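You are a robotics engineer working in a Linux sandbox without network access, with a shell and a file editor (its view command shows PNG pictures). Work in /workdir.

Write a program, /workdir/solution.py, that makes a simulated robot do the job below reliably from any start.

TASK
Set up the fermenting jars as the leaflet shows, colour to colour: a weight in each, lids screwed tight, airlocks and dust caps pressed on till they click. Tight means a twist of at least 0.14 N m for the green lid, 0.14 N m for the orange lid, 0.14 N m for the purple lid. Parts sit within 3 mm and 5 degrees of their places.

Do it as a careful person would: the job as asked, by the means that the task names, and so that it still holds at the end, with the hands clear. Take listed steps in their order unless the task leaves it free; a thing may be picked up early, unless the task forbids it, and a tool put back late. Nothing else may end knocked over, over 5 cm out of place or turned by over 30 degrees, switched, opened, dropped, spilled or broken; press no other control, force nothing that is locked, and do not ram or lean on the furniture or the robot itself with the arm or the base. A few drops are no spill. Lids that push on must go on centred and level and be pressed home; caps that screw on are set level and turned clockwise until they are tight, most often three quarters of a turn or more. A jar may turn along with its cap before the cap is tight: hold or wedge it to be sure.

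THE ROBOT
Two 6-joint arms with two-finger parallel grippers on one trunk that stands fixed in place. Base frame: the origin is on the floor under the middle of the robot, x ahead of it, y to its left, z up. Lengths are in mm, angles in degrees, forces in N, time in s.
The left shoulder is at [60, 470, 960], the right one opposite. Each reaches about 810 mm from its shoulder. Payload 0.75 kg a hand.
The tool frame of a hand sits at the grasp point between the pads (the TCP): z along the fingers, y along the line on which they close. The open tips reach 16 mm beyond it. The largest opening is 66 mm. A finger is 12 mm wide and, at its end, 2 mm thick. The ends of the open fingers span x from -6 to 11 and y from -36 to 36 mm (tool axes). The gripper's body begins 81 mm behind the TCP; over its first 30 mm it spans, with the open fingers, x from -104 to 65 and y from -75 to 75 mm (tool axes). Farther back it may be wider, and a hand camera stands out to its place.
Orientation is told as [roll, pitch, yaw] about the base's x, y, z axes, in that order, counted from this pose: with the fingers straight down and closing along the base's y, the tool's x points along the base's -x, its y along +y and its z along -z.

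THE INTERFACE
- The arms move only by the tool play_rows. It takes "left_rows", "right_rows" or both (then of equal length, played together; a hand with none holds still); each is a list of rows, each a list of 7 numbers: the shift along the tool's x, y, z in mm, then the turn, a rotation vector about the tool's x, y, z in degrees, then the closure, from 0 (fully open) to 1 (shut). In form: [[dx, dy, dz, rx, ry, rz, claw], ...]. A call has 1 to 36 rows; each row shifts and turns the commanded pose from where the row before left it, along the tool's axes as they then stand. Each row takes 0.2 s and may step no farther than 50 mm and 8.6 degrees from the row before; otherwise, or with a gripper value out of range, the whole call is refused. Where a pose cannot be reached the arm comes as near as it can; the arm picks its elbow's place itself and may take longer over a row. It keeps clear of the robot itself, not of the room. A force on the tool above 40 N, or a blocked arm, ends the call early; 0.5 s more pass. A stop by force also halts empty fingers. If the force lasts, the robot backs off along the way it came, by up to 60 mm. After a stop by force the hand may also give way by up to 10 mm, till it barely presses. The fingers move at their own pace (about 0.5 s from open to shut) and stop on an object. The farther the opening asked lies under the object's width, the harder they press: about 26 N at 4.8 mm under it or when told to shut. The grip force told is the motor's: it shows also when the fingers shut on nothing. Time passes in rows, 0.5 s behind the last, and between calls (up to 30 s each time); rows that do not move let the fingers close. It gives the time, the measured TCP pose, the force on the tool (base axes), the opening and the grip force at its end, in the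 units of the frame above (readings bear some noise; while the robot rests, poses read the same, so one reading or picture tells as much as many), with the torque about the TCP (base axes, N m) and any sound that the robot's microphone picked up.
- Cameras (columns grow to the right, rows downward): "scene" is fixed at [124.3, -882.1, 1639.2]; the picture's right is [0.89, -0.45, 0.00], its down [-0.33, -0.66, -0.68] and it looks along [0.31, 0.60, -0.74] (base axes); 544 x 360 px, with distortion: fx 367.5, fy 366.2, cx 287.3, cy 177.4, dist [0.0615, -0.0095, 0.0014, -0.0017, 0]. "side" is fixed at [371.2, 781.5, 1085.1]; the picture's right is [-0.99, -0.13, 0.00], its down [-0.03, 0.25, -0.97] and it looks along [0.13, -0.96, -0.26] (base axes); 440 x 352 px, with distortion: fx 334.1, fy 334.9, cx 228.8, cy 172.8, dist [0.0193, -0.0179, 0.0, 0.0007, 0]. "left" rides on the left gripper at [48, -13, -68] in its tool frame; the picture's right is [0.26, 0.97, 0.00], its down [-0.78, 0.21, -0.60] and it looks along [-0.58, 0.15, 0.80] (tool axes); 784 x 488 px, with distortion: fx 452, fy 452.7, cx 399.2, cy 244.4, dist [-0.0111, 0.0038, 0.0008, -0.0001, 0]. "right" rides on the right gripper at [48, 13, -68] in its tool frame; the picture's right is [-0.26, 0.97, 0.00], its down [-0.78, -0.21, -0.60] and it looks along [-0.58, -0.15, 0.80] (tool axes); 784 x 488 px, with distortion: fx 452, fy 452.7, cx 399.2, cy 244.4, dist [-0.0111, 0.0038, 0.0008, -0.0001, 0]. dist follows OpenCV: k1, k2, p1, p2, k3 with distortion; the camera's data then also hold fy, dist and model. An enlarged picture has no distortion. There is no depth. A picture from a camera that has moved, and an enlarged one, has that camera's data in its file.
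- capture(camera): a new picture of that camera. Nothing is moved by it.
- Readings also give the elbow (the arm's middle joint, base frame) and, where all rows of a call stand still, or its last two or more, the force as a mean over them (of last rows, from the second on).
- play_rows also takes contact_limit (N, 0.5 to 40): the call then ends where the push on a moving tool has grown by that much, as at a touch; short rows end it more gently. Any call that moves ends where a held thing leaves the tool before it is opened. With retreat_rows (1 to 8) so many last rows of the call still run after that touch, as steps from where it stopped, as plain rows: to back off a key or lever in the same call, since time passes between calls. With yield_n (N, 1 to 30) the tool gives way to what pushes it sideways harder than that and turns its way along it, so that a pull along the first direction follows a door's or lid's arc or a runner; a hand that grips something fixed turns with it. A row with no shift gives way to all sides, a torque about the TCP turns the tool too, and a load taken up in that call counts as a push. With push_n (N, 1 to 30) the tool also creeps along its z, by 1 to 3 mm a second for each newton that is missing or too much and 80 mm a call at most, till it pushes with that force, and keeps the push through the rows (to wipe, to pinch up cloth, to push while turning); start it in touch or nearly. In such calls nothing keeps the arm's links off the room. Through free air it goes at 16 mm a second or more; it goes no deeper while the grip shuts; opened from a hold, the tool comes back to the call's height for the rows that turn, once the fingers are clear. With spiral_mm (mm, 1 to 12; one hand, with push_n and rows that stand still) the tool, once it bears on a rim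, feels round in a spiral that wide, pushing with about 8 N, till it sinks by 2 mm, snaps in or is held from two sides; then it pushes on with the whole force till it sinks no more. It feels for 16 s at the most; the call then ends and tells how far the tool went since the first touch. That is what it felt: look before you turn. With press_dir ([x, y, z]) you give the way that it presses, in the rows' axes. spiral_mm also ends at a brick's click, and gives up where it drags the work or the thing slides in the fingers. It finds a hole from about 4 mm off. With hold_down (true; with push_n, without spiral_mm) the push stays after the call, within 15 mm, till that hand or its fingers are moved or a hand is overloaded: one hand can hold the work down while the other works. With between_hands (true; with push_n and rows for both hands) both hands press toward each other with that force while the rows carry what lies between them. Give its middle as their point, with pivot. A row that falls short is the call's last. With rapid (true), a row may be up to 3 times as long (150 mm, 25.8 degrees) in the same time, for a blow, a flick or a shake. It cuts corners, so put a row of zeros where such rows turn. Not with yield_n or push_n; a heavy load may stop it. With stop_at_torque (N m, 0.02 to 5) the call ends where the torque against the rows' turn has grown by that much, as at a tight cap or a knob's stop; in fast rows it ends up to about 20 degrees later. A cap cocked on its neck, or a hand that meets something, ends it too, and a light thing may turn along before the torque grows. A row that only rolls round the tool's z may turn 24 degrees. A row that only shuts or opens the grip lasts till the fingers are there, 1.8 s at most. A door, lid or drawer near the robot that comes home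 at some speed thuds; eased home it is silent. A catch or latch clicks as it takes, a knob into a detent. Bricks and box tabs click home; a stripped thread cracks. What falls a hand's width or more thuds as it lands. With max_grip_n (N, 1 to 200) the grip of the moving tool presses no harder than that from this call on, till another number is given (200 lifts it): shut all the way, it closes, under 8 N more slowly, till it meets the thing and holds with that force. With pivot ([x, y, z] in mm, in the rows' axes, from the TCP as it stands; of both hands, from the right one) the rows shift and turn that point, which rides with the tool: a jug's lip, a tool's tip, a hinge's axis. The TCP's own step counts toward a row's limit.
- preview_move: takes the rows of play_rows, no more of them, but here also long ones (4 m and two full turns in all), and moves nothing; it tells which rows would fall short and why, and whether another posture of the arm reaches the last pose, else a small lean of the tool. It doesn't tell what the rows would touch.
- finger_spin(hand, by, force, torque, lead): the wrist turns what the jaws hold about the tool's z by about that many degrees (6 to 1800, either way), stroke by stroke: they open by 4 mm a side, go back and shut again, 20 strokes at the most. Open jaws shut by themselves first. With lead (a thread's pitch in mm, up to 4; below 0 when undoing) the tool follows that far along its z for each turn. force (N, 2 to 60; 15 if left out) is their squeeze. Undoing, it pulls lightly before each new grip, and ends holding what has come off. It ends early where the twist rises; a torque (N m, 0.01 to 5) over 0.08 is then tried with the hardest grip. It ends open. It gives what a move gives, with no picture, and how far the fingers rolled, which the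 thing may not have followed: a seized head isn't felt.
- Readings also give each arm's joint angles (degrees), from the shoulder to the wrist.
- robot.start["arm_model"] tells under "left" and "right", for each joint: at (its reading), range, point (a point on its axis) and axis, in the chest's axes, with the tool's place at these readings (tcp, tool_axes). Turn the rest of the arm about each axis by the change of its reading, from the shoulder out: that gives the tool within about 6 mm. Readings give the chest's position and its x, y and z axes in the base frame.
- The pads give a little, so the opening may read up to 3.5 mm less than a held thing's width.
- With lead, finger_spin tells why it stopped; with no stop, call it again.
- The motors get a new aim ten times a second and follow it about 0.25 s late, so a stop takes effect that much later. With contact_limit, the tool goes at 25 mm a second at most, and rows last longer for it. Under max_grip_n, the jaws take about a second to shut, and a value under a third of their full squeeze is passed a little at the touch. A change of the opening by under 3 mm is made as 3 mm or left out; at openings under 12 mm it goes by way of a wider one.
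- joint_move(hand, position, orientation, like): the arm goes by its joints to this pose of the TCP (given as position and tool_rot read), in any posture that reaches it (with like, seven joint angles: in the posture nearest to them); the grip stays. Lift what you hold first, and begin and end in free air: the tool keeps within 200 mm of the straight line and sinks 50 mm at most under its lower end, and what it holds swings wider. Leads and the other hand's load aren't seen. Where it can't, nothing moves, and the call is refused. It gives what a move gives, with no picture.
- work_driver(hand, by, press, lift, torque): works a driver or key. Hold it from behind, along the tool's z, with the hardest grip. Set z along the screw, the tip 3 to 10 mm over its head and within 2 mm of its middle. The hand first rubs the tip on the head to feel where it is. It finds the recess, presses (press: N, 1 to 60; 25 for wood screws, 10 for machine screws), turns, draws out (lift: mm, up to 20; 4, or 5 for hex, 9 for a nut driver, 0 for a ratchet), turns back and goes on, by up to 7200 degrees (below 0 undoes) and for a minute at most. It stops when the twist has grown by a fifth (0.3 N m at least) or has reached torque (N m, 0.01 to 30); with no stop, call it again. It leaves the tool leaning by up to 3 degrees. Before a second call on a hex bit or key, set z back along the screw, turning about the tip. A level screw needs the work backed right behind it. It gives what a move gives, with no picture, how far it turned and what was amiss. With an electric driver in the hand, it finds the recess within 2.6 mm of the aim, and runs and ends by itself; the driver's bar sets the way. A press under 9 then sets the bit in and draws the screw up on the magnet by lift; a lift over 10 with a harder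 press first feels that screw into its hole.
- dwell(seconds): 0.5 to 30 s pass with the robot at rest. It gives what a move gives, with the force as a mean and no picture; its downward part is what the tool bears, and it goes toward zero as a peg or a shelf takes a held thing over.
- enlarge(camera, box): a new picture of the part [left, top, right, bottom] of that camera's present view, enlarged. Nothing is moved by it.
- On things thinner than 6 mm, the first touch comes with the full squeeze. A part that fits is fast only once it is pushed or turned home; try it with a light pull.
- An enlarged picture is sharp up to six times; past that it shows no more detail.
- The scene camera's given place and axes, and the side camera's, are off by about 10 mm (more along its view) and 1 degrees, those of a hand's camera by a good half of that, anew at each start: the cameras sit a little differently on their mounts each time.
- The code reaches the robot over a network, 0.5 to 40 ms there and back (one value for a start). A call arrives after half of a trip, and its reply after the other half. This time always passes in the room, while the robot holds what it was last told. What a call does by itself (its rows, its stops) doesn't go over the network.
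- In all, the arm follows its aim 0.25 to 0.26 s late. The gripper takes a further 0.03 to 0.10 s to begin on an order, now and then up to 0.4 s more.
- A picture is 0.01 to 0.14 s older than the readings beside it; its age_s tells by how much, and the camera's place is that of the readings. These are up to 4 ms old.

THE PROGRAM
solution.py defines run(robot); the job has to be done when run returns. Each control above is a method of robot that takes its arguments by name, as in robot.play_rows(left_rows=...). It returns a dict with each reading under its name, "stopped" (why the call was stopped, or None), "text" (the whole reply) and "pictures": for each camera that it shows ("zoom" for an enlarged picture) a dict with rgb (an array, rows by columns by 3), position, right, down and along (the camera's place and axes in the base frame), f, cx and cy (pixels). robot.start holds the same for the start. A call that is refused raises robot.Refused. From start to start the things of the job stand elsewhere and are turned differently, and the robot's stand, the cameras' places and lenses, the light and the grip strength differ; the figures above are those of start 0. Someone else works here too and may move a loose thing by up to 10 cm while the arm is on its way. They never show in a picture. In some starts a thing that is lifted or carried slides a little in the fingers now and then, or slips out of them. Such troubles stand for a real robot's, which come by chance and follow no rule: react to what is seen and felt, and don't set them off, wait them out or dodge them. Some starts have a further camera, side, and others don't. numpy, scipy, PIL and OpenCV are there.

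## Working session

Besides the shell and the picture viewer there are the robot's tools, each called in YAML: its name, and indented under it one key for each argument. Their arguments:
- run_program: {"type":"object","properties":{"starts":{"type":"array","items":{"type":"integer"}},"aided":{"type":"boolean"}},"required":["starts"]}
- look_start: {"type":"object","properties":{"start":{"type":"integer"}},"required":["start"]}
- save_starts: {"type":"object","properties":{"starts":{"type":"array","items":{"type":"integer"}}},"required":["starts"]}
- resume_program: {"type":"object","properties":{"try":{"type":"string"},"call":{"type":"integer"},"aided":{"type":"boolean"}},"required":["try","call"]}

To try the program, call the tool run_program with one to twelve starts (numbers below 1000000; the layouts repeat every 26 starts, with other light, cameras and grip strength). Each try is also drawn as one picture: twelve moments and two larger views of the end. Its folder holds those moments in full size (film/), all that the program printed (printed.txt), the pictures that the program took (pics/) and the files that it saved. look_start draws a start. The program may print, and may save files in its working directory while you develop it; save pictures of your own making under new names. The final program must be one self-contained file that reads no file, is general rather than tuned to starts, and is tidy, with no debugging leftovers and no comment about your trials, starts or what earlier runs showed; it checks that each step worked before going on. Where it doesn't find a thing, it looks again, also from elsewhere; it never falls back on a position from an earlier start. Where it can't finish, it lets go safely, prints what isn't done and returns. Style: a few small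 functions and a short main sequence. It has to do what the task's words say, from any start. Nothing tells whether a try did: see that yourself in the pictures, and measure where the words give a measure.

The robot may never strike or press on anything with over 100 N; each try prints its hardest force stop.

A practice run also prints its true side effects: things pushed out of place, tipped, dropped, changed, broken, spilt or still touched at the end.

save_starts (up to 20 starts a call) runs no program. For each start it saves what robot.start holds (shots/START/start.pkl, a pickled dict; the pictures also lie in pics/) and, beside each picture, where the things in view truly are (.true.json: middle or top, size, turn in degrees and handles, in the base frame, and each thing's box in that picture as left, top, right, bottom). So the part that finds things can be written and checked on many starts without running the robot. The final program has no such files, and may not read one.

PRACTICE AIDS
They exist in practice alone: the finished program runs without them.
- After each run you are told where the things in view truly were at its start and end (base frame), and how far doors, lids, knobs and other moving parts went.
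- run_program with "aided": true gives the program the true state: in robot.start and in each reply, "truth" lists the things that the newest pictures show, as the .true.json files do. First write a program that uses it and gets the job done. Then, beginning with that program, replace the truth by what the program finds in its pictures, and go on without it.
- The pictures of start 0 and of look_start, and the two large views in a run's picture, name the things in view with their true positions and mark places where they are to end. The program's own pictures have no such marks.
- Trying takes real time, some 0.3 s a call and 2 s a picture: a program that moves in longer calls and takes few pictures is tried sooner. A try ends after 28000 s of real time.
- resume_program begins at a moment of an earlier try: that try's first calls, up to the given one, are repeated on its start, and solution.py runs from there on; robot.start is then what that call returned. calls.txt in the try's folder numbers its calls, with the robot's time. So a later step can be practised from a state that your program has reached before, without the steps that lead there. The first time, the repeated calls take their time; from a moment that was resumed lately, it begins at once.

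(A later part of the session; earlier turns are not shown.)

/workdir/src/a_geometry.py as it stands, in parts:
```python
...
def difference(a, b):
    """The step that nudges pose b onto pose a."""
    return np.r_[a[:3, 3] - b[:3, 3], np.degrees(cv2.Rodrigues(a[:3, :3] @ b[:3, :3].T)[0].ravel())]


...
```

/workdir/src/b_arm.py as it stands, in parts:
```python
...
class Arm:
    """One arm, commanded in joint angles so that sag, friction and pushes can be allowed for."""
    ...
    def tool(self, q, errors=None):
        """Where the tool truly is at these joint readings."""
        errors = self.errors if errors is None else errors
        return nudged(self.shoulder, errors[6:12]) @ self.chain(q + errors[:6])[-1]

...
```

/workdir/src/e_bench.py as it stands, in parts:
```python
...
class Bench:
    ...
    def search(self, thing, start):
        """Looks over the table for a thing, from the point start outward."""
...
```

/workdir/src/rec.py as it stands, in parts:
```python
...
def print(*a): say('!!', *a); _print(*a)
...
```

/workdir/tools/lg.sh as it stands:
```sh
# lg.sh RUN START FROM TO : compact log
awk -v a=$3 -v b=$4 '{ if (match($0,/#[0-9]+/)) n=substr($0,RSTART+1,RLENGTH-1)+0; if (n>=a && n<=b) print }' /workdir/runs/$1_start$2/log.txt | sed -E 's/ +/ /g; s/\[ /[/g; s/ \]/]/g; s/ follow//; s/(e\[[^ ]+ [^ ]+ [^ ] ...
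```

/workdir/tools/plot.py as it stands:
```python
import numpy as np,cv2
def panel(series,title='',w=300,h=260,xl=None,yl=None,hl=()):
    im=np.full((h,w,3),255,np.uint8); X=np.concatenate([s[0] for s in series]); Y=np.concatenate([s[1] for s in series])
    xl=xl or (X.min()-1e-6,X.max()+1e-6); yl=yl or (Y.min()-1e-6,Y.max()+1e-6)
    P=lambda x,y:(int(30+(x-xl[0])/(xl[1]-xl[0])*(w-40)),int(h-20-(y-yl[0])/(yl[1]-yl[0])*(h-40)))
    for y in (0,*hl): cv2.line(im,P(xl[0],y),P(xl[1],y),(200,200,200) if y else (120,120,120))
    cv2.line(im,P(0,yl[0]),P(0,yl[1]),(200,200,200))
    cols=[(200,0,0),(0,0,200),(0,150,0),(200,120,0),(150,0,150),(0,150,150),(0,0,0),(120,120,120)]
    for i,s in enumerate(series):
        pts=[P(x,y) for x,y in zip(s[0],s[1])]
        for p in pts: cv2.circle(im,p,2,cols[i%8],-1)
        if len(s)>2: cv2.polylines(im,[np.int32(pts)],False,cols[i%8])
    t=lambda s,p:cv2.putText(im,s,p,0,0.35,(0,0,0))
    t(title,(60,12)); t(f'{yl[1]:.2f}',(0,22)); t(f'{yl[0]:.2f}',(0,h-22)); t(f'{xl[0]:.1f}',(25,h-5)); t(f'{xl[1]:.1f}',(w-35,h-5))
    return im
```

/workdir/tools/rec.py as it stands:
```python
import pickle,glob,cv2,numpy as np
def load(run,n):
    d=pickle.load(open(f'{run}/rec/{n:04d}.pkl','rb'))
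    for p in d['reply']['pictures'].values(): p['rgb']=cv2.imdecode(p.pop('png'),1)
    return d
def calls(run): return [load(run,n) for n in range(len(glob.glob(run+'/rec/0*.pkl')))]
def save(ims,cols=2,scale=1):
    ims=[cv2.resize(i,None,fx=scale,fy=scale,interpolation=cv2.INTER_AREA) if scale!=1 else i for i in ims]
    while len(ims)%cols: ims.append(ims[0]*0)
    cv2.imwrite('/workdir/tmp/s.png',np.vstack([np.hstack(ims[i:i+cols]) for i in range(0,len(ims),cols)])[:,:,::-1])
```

```bash
cd /workdir && cat > tools/scr.py <<'EOF'
import sys,re,glob
for f in sorted(glob.glob(f'runs/{sys.argv[1]}*/log.txt')):
    out=''; lid=False
    for l in open(f):
        if l.startswith('=='):
            if out: print(f.split('/')[1][9:],out)
            out=''; lid='fit_one lid' in l
        if not lid: continue
        m=re.search(r'p\[(.*?)\] +e\[(.*?)\] n\d+ f\[.*-(1\d|2\d)\.\] F(\S+) Mz(\S+) g(\S+)',l)
        if m: out+=f"{float(m[5])*100:.0f} "; last=m
        elif 'grip' in l and 'g66' in l.replace('g65.9','g66').replace('g65.8','g66').replace('g65.7','g66') and out: out+=f"(z{last[1].split()[2]} e{','.join(last[2].split()[:2])}) | "
        elif l.startswith('!!'): out+=l[11:45].strip()+' '
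    if out: print(f.split('/')[1][9:],out)
EOF
python3 tools/scr.py 021; bash tools/lg.sh 021 12 355 400 150| grep -v '\-20\.'; echo; bash tools/lg.sh 021 50 600 703 150 | head -75; python3 -c "
import pickle; d=pickle.load(open('shots/0/start.pkl','rb')); print([j['range'] for j in d['arm_model']['left']['joints']])"
```

```text
12 -17 14 15 14 4 10 12 12 14 15 12 9 (z861.7 e0.8,1.5) | -19 14 12 12 15 12 12 24 18 32 45 (z859.3 e0.3,1.) | 
12 14 10 21 19 12 14 13 10 14 18 13 12 (z865.6 e1.5,0.8) | -5 14 12 16 16 17 13 25 32 36 (z864.5 e1.8,0.1) | 
12 the purple jar can't be seen in i the purple jar can't be seen in i (z864.5 e1.8,0.1) | -10 15 11 15 14 16 12 15 10 15 9 10 (z861.9 e-0.6,-0.3) | 4 12 11 7 11 16 15 25 23 24 15 24 (z857.4 e-4.2,-3.9) | 17 25 18 22 30 25 27 36 24 20 15 30 (z858.5 e-2.1,-3.7) | -5 24 18 17 27 28 29 (z859. e-1.9,-1.9) | the purple lid isn't seated 15 47 38 (z862. e-2.8,-1.) | the purple lid isn't seated : purple lid, green airlock, orang 
50 -14 11 14 12 8 8 12 11 13 12 11 8 (z855. e-0.5,-2.5) | -14 14 13 12 12 16 24 35 27 11 38 26 (z852.3 e-1.1,-4.5) | 7 31 42 (z851.7 e-2.3,-2.7) | 
50 the orange lid doesn't go in (z851.7 e-2.3,-2.7) | (z851.7 e-2.3,-2.7) | 5 14 12 11 17 12 12 16 13 13 13 19 (z862.6 e0.6,-0.1) | -1 16 9 11 13 15 16 32 26 19 19 32 (z859.5 e0.5,-2.8) | -5 28 29 (z859.9 e-1.9,-0.8) | 
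50 -10 12 14 8 11 13 8 13 12 17 11 11 (z860.6 e-1.6,-2.3) | -3 12 5 7 16 10 16 34 28 (z858.8 e-0.8,-1.9) | 
6 -6 11 12 13 13 15 14 11 13 8 11 11 (z860.7 e-0.2,-0.) | -11 10 11 13 14 9 13 31 33 (z858.2 e-0.8,-0.7) | 
6 -7 15 12 16 12 15 14 11 14 12 13 16 (z864.8 e0.9,-0.9) | -4 14 18 9 13 11 10 30 31 (z862.9 e1.7,-1.9) | 
6 the purple jar can't be seen in i the purple jar can't be seen in i the purple jar can't be seen in i the purple jar can't be seen in i : purple lid, green airlock, orang 
 #355 SEE purple jar q0.71 at[369.1 -172.4 746.9] d[-1 -0.3 0.7] ERR[-0.2 -0.6 0.9] 
 #356 731s r p[519.4 -281.1 801.2] e[0.7 -0.1 1.2] n17 F4 Mz0.01 g66.0 
 #357 SEE purple lid q1.00 at[519 -281 740.3] d[0.4 0 0.3] ERR[0.3 -0.8 0.3] 
 #358 734s r p[518.7 -281.3 759.7] e[-0.3 -0.3 -0.6] n8 F2 Mz-0.03 g66.0 
 #359 735s r grip p[519 -281.2 759.5] F4 Mz0.02 g58.6 
 #360 738s r p[518.2 -281.4 800.7] e[-0.9 -0.4 0.4] n8 F-4 Mz0.03 g58.6 
 #361 742s r p[367.5 -171.2 888.7] e[-1.5 1.3 -0.1] n15 F2 Mz0.03 g58.6 
 #362 HELD purple lid q1.00 d[0.4 0.1 0 0 -0.2 0.] ERR[-0.3 -0.2 -0.5] | target ERR[-0.2 -0.6 0.9]
 #363 743s r p[367.9 -170.7 881.6] e[-0.7 1.9 1.5] n2 F2 Mz-0.05 g58.6 
 #364 744s r p[368.1 -172.3 880.8] e[-0.5 0.3 0.7] n1 F0 Mz0.1 g58.6 
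 #365 746s r p[369 -172.6 867.9] e[0.4 0 0.9] n5 F9 Mz-0.08 g58.6 
 #366 748s r p[369.6 -172.3 867.9] e[0.6 0.3 4.8] n1 f[0 0 -1.] F14 Mz0.11 g58.6 
 #367 748s r p[369.5 -172.3 868.2] e[-0.1 0 0.3] n1 F1 Mz-0.03 g58.6 
 #368 750s r grip p[370 -171.8 868.1] F1 Mz0.0 g66.0 
 #369 752s r p[368.8 -173.2 907.8] e[-1 -1.2 -0.3] n5 F-4 Mz0.01 g66.0 
 #371 762s r p[369.8 -173 910.7] e[-0.2 -0.9 1.7] n31 F3 Mz-0.05 g66.0 
 #372 764s r p[369.2 -172.4 870.2] e[-0.8 -0.3 1.2] n8 F3 Mz0.06 g66.0 
 #373 765s r grip p[369.1 -172.5 870.] F6 Mz-0.02 g58.3 
 #386 787s r p[368.6 -172.8 862.] e[0.1 -0.1 0.1] n1 F0 Mz-0.07 g57.6 
 #387 788s r grip p[367.9 -173.1 861.8] F0 Mz-0.04 g66.0 
 #388 790s r p[366.8 -174.7 901.8] e[-1.3 -1.7 0.] n5 F-4 Mz-0.04 g66.0 
 #391 808s r p[367.6 -173.2 900.2] e[-1.4 -1.2 -0.8] n60 F3 Mz-0.07 g66.0 
 #392 810s r p[366.6 -174.6 861.3] e[-2.5 -2.7 0.3] n7 F4 Mz0.05 g66.0 
 #393 812s r p[366.1 -174.4 859.6] e[-3 -2.4 -1.4] n1 F1 Mz-0.06 g66.0 
 #394 813s r p[366.6 -174 859.7] e[-2.5 -2 -1.3] n1 F2 Mz0.09 g66.0 
 #395 814s r p[366.8 -173.7 859.8] e[-2.3 -1.7 -1.2] n1 F1 Mz0.09 g66.0 
 #396 815s r grip p[367.1 -173.7 859.8] F1 Mz0.05 g57.6 

 #600 1129s r grip p[363.9 -178.5 859.] F-1 Mz-0.03 g65.9 
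 #601 1131s r p[361.9 -179.7 898.7] e[-2.1 -1.3 -0.3] n5 F-4 Mz0.01 g65.9 
 #602 SEE purple lid q0.98 at[364.9 -177.3 842.8] d[2.1 -0.6 3.9] ERR[1 -0.7 -0.2] 
== fit_one airlock call 602 t1131 real1830
 #603 1138s r p[352.4 -10.4 932.4] e[-0.1 -1.5 0.1] n15 F-1 Mz-0.07 g65.9 
 #604 SEE green lid q0.95 at[366.6 13.6 843.5] d[-0.6 -0.7 0.3] ERR[-0.2 0.2 0.5] 
 #605 1144s r p[677.6 -335.7 850.4] e[-2.4 -4 -0.2] n20 F4 Mz-0.05 g48.1 
 #606 SEE green airlock q0.87 at[701.3 -322.8 747.9] d[0.8 0.3 0.7] ERR[0.3 0.6 1.9] 
 #607 1145s r p[678.6 -334 851.2] e[-2.8 -3.4 -0.1] n1 F0 Mz0.04 g48.1 
 #608 1146s r p[678.8 -333.9 851.2] e[-2.6 -3.3 -0.1] n1 F1 Mz0.08 g48.1 
 #609 1147s r p[678.9 -333.8 851.3] e[-2.5 -3.2 0.] n1 F0 Mz0.07 g48.1 
 #610 1150s r p[695.2 -326.8 799.1] e[-3.3 -3.1 -0.2] n11 F2 Mz0.05 g48.1 
 #611 1152s r p[695.3 -326.7 799.2] e[-3.2 -3 -0.1] n1 F2 Mz0.04 g48.1 
 #612 1153s r p[695.4 -326.6 799.1] e[-3.1 -2.9 -0.2] n1 F2 Mz0.04 g48.1 
 #613 1154s r p[695.5 -326.6 799.1] e[-3 -2.9 -0.2] n1 F2 Mz0.04 g48.1 
 #614 1155s r grip p[695.5 -326.3 799.5] F2 Mz-0.06 g29.6 
 #615 1158s r p[695.3 -326.3 839.6] e[-3.1 -2.7 0.3] n7 F-4 Mz0.07 g29.6 
 #616 1164s r p[363.5 9.6 935.4] e[-1.3 -1.2 0.5] n28 F2 Mz-0.01 g29.6 
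 #617 HELD green airlock q0.83 d[0.4 1.5 -1 1 0.3 0.] ERR[-0.9 -0.2 0.8] tilt2 | target ERR[-0.2 0.2 0.5]
 #618 1166s r p[361.7 7.8 932.] e[-0.5 0.4 3.7] n1 F1 Mz0.09 g29.6 
 #619 1168s r p[361.3 6.6 916.5] e[-0.8 -0.9 1.2] n7 F3 Mz-0.14 g29.4 
 #620 1169s r p[361 5.5 911.7] e[-0.3 -1.1 1.4] n2 f[0 0 -1.] F4 Mz0.06 g29.4 
 #621 1170s r p[361 5.6 911.6] e[-0.3 -1 1.3] n1 f[0 0 -6.] F6 Mz-0.12 g29.4 
 #622 1171s r p[360.7 5.6 911.4] e[-0.6 -1 1.1] n1 f[0 0 -11.] F8 Mz0.02 g29.4 
 #623 1172s r p[360.4 6.2 911.1] e[-0.9 -0.4 0.8] n1 f[0 0 -16.] F16 Mz-0.06 g29.2 
 #624 1174s r p[360.8 6 909.1] e[-0.6 -0.6 -1.1] n1 f[0 0 -22.] F22 Mz-0.01 g29.0 ['heard: snap']
 #625 1175s r p[360.9 6 909.3] e[0.1 0 0.2] n1 F2 Mz0.0 g29.0 
 #626 1176s r grip p[360.6 5.5 908.6] F1 Mz-0.01 g48.1 
 #627 1178s r p[349.5 -10.4 960.3] e[-0.9 -1.6 -0.3] n7 F-4 Mz0.07 g48.1 
 #628 SEE green airlock q0.83 at[365.9 12.8 859.2] d[0.6 0.6 2.7] ERR[-0.9 -0.6 1.2] 
== fit_one airlock call 628 t1178 real1903
 #629 1182s r p[345.5 -110.5 930.4] e[0.1 -2.2 0.7] n9 F0 Mz0.05 g65.9 
 #630 SEE orange lid q0.93 at[367.4 -81.7 843.2] d[1 0.1 0.] ERR[-0.5 -0.1 0.2] 
 #631 1186s r p[700.3 -388 849.] e[-3.1 -4 -0.3] n18 F1 Mz0.04 g48.1 
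 #632 SEE orange airlock q0.88 at[733.6 -379.7 747.5] d[2 0.5 1.3] ERR[0.6 0.7 1.5] 
 #633 1188s r p[701.6 -386.4 849.2] e[-3.6 -2.9 -1.4] n1 F1 Mz-0.01 g48.1 
 #634 1189s r p[701.8 -386.2 849.3] e[-3.5 -2.7 -1.3] n1 F1 Mz-0.01 g48.1 
 #635 1190s r p[702 -386.1 849.4] e[-3.3 -2.6 -1.2] n1 F1 Mz-0.01 g48.1 
 #636 1193s r p[726.8 -382.5 798.2] e[-2.5 -2.2 -0.4] n11 F2 Mz-0.06 g48.1 
 #637 1194s r p[728.7 -382.3 798.6] e[-0.6 -1.9 0.] n1 F0 Mz0.05 g48.1 
 #638 1196s r grip p[729.1 -381.8 798.3] F2 Mz0.06 g28.8 
 #639 1198s r p[726.7 -381.9 838.1] e[-2.6 -1.6 -0.5] n8 F-6 Mz-0.08 g28.8 
 #640 1205s r p[363.3 -85.8 934.1] e[-1.4 -0.8 -0.1] n28 F3 Mz-0.06 g28.8 
 #641 HELD orange airlock q1.00 d[-0.2 1.4 -0.5 0.7 1 -0.] ERR[-0.3 0.3 -0.3] tilt2 | target ERR[-0.5 -0.1 0.2]
 #642 1206s r p[363.8 -87.4 926.7] e[0.1 -1.3 0.2] n1 F3 Mz0.06 g28.8 
 #643 1207s r p[363 -88.1 926.1] e[-0.7 -2 -0.3] n1 F0 Mz0.05 g28.8 
 #644 1208s r p[363.1 -87.9 926.2] e[-0.6 -1.8 -0.3] n1 F-1 Mz0.09 g28.8 
 #645 1210s r p[363.2 -87.7 926.4] e[-0.5 -1.6 -0.] n1 F0 Mz0.02 g28.8 
 #646 1211s r p[363.4 -86.5 914.2] e[-0.3 -0.4 0.7] n5 F3 Mz0.0 g28.8 
 #647 1213s r p[363.4 -86.6 909.9] e[0 -0.1 1.4] n2 f[0 0 -1.] F4 Mz-0.06 g28.8 
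 #648 1214s r p[363.3 -86.8 909.8] e[-0.1 -0.3 1.3] n1 f[0 0 -6.] F5 Mz0.0 g28.8 
 #649 1215s r p[363.2 -86.8 909.7] e[-0.2 -0.3 1.2] n1 f[0 0 -11.] F10 Mz-0.04 g28.8 
 #650 1216s r p[363.2 -86.7 909.4] e[-0.2 -0.2 0.9] n1 f[0 0 -16.] F16 Mz0.04 g28.8 
 #651 1217s r p[363 -86.4 908.3] e[-0.5 0.1 -0.2] n1 f[0 0 -22.] F21 Mz0.07 g28.6 ['heard: snap']
 #652 1218s r p[363 -86.2 908.7] e[0 0.2 0.4] n1 F1 Mz-0.01 g28.6 
 #653 1220s r grip p[363.3 -85.7 908.7] F1 Mz0.01 g47.7 
 #654 1222s r p[346.2 -106.6 960.2] e[-0.7 -1.9 -0.5] n7 F0 Mz0.0 g47.7 
 #655 SEE orange airlock q0.83 at[366.7 -82 858.6] d[0.4 -0.1 1.2] ERR[-0.1 -0.4 1.6] 
== fit_one airlock call 655 t1222 real1969
 #656 1224s r p[344.3 -197.4 932.1] e[-0.9 -1.2 0.2] n4 F1 Mz0.02 g65.5 
 #657 SEE purple lid q1.00 at[364.4 -176.6 843.1] d[-0.5 0.7 0.3] ERR[0.5 0 0.1] 
 #658 1229s r p[646.4 -276.7 849.3] e[-2.2 -3.6 -0.8] n18 F1 Mz0.02 g47.7 
 #659 SEE purple airlock q0.80 at[670.6 -265.9 747.8] d[0.8 0.1 1.1] ERR[-0.4 0.6 1.8] 
 #660 1230s r p[647.2 -274.2 851.1] e[-2.5 -2.2 -0.1] n1 F0 Mz0.1 g47.7 
 #661 1233s r p[665.4 -267.8 799.] e[-2.1 -1.3 -0.2] n11 F2 Mz0.0 g47.7 
 #662 1234s r grip p[666.1 -267.6 799.1] F2 Mz0.04 g29.0 
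 #663 1237s r p[664.2 -268.3 837.5] e[-3.3 -1.8 -1.7] n8 F-5 Mz0.13 g29.0 
 #664 1244s r p[359.9 -179 935.] e[-2.1 0 0.5] n32 F3 Mz-0.04 g29.0 
 #665 HELD purple airlock q0.87 d[1.7 1.7 -0.9 -0.2 -0.3 -0.] ERR[-0.8 -0.5 -0.2] tilt1 | target ERR[0.5 0 0.1]
 #666 1246s r p[357.8 -182.6 927.2] e[-1.4 -1.2 -0.2] n2 F2 Mz0.04 g29.0 
 #667 1247s r p[357.9 -183.2 927.3] e[-1.3 -1.8 -0.1] n1 F-1 Mz-0.11 g29.0 
 #668 1248s r p[358.2 -182.9 927.6] e[-1 -1.5 0.2] n1 F-1 Mz0.0 g29.0 
 #669 1249s r p[358.4 -182.7 927.7] e[-0.8 -1.3 0.3] n1 F0 Mz0.0 g29.0 
 #670 1251s r p[359.1 -182 914.8] e[-0.1 -0.7 0.5] n5 F2 Mz0.03 g29.0 
 #671 1253s r p[358.8 -182.4 910.6] e[-0.3 -0.3 1.3] n2 f[0 0 -1.] F4 Mz0.0 g29.0 Traceback (most recent call last):
  File "<string>", line 2, in <module>
    import pickle; d=pickle.load(open('shots/0/start.pkl','rb')); print([j['range'] for j in d['arm_model']['left']['joints']])
                                                                                             ~~~~~~~~~~~~~~~~~~~~~~^^^^^^^^^^
KeyError: 'joints'
```

```bash
cd /workdir && cat > tools/drift.py <<'EOF'
import sys; sys.path.insert(0,'/workdir/tools')
from offl import *
from plot import panel
ims=[]
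for run in sys.argv[1:]:
    M=pickle.load(open(run+'/moves.pkl','rb')); rb=types.SimpleNamespace(start=load(run,0)['reply']); a=Arm(rb,'right')
    J=[int(l.split()[0][1:]) for l in open(run+'/log.txt') if ' r jump' in l]
    X=np.array([[m['n'],*difference(a.tool(m['q']),a.tool(m['path'][-1]))] for m in M if m['side']=='right' and len(m['path'])>3 and not np.any(m['force'])])
    ims.append(panel([(X[:,0],X[:,k].clip(-5,5)) for k in (1,2,3)]+[(np.array(J),np.full(len(J),4.9))],run+' x red y blue z green, jumps orange',w=780,h=240,yl=(-5,5)))
    ims.append(panel([(X[:,0],X[:,k].clip(-1,1)) for k in (4,5,6)],'rot',w=780,h=240,yl=(-1,1)))
save(ims,2)
EOF
rm -f tmp/s.png; python3 tools/drift.py runs/021_start50 runs/021_start12 runs/021_start6;  bash tools/lg.sh 021 50 676 703 200; python3 -c "
import pickle; d=pickle.load(open('shots/0/start.pkl','rb')); m=d['arm_model']['left']; print(m.keys()); print({k:v for k,v in m.items()})" | cut -c1-900
```

```text
 #676 1258s r p[358.4 -181.8 909.5] e[-0.1 0 0.4] n1 F0 Mz-0.01 g28.8 
 #677 1259s r grip p[358.5 -182.1 909.4] F-1 Mz0.05 g47.9 
 #678 1262s r p[343.9 -196.5 960.7] e[-1 -1.8 -0.8] n7 F-5 Mz0.0 g47.9 
 #679 SEE purple airlock q0.87 at[363.8 -177.3 858.6] d[0.3 -0.3 1.4] ERR[-0.1 -0.7 1.6] 
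== fit_one dust cap call 679 t1262 real2021
 #680 1267s r p[327.1 -451.6 999.4] e[-2.9 -1.6 -0.6] n16 F1 Mz0.0 g47.9 
 #681 1272s l p[300.3 -87.5 954.2] e[-0.4 0.2 0.4] n17 F4 Mz0.02 g65.9 
 #682 SEE purple airlock q0.81 at[364.3 -177.2 856.6] d[0.5 0.1 -2.] ERR[0.4 -0.6 -0.4] 
 #683 1278s l p[265.9 120.6 823.3] e[-0.6 0.7 36.1] n20 F4 Mz0.05 g58.0 ["left hand out of reach, approached as far as the arm can: row 23 (row 23: the arm would meet the robot's body; short by 23.0 m
!! fit_one: the left arm was stopped: out of reach
 #684 1280s l p[265.9 123.2 878.1] e[0 2.6 -5.2] n5 F-5 Mz-0.1 g58.0 
 #685 1280s l jump p[265.7 123.4 877.9] F-1 Mz-0.04 g58.0 
 #686 1287s l p[300.7 -87.9 951.5] e[-0.4 -0.3 -0.4] n18 F3 Mz0.0 g65.9 
 #687 SEE purple airlock q0.91 at[364.6 -177.4 856.7] d[0.4 -0.2 0.1] ERR[0.7 -0.8 -0.3] 
 #688 1293s l p[266.7 121.1 823.5] e[0.2 1.2 36.4] n22 F3 Mz0.04 g58.0 ["left hand out of reach, approached as far as the arm can: row 24 (row 24: the arm would meet the robot's body; short by 16.0 mm
!! fit_one: the left arm was stopped: out of reach
 #689 1295s l p[265.1 122.6 877.7] e[-1.6 1.5 -5.9] n5 F-5 Mz-0.05 g58.0 
 #690 1296s l jump p[264.9 122.9 877.5] F-2 Mz-0.07 g58.0 
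 #691 1302s l p[301 -87.8 952.] e[-0.4 0 0.] n18 F4 Mz-0.01 g65.9 
 #692 SEE purple airlock q0.88 at[364.5 -177.3 856.5] d[-0.2 0.1 -0.2] ERR[0.5 -0.7 -0.5] 
 #693 1309s l p[265.7 120.6 823.2] e[-0.8 0.6 36.] n22 F4 Mz0.04 g58.0 ["left hand out of reach, approached as far as the arm can: row 24 (row 24: the arm would meet the robot's body; short by 16.0 mm
!! fit_one: the left arm was stopped: out of reach
 #694 1311s l p[264.8 122.6 878.2] e[-1 2.1 -4.9] n5 F-4 Mz-0.04 g58.0 
 #695 1311s l jump p[264.7 122.6 878.2] F-1 Mz-0.06 g58.0 
 #696 1318s l p[301.1 -88 952.] e[-0.2 -0.2 0.2] n18 F3 Mz0.03 g65.9 
 #697 SEE purple airlock q0.69 at[364.5 -177.3 856.5] d[0 0 0.] ERR[0.5 -0.7 -0.5] NOT SEEN
 #698 1321s l p[327 -99.7 978.2] e[-0.6 -0.8 0.7] n9 F-2 Mz0.12 g65.9 
 #699 SEE purple airlock q0.88 at[363.8 -176.4 857.4] d[-0.7 0.9 0.9] ERR[-0.1 0.2 0.4] 
 #700 1329s l p[266.8 120.7 824.4] e[0.2 0.8 37.2] n27 F2 Mz0.04 g58.0 ["left hand out of reach, approached as far as the arm can: row 30 (row 30: the arm would meet the robot's body; short by 15.0 mm
!! fit_one: the left arm was stopped: out of reach
 #701 1331s l p[265.8 122.8 877.6] e[-1 2.1 -6.8] n5 F-5 Mz0.0 g58.0 
 #702 1331s l jump p[265.6 123 877.5] F-2 Mz-0.04 g58.0 
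!! Not done: purple dust cap, orange dust cap, green dust cap, holder back in its place
 #703 1338s l p[300.4 329.9 1019.9] e[0.4 -0.1 -0.1] n21 F-3 Mz0.04 g58.0 
end real2104 cpu106
dict_keys(['at', 'range', 'point', 'axis', 'slides', 'tcp', 'tool_axes'])
{'at': [52.76, 20.96, 0.0, 75.98, -0.07, 84.34, 52.5], 'range': [[-175.0, 175.0], [-104.0, 70.0], [0.0, 0.0], [2.0, 178.0], [-175.0, 175.0], [-105.0, 126.0], [-175.0, 175.0]], 'point': [[60.0, 470.0, -48.1], [60.0, 470.0, 0.0], [60.0, 470.0, 0.0], [158.6, 340.3, 258.8], [278.8, 182.2, 234.7], [338.8, 103.2, 222.6], [337.5, 105.2, 117.9]], 'axis': [[0.0, 0.0, -1.0], [0.7961, 0.6052, 0.0], [0.0, 0.0, 0.0], [0.7961, 0.6052, 0.0], [-0.6007, 0.7903, 0.1208], [0.7962, 0.6051, 0.0012], [0.0125, -0.0185, 0.9998]], 'slides': [False, False, False, False, False, False, False], 'tcp': [336.4, 106.9, 22.9], 'tool_axes': [[-0.9999, 0.0037, 0.0118], [0.0039, 0.9998, 0.0185], [-0.0117, 0.0185, -0.9998]]}
```

View /workdir/tmp/s.png

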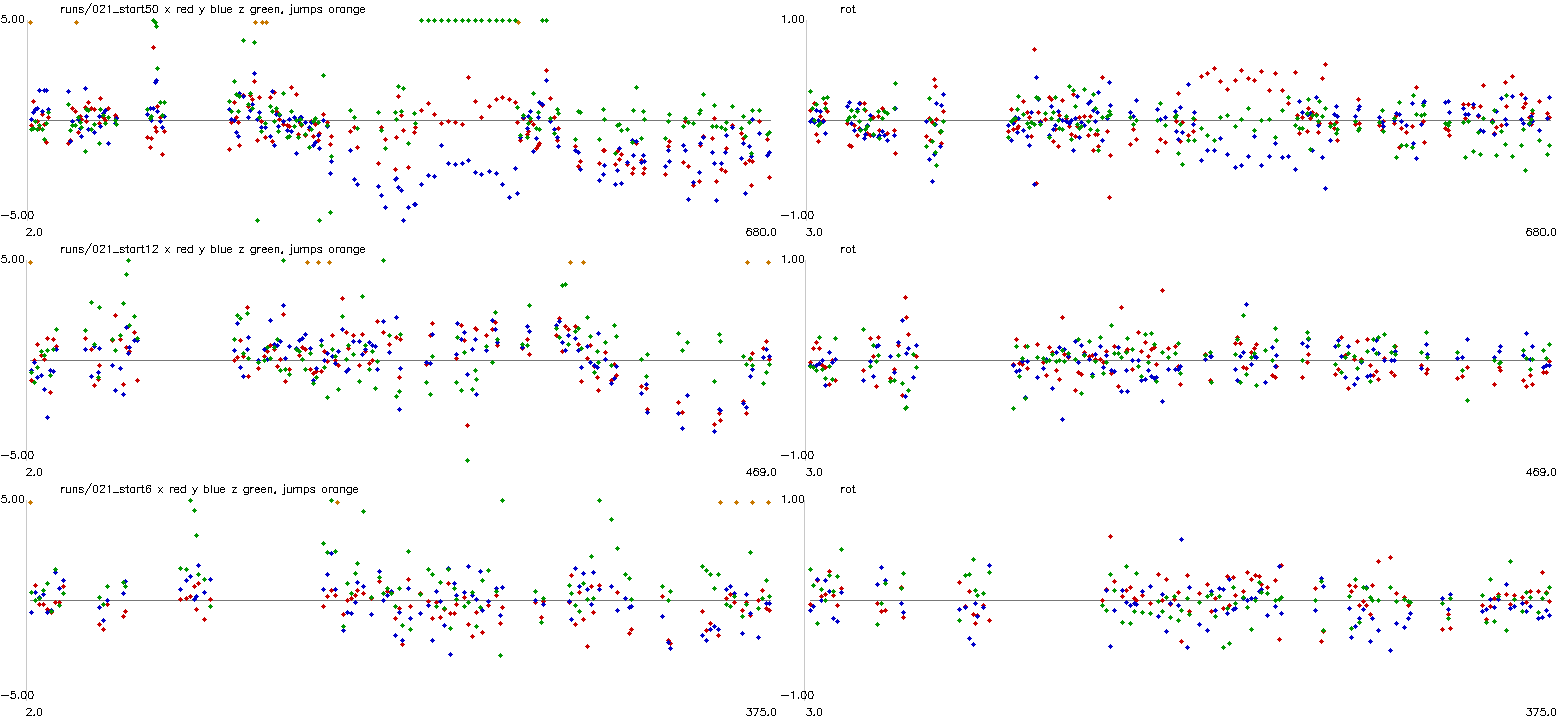

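```bash
cd /workdir; ls; wc -l src/*.py
```

```text
__pycache__
bak
build.sh
dev
mk.sh
pics
runs
shots
solution.py
src
start0
tmp
tools
   92 src/a_geometry.py
  196 src/b_arm.py
  215 src/c_things.py
  274 src/d_vision.py
  136 src/e_bench.py
  348 src/f_steps.py
   14 src/g_main.py
  110 src/rec.py
 1385 total
```

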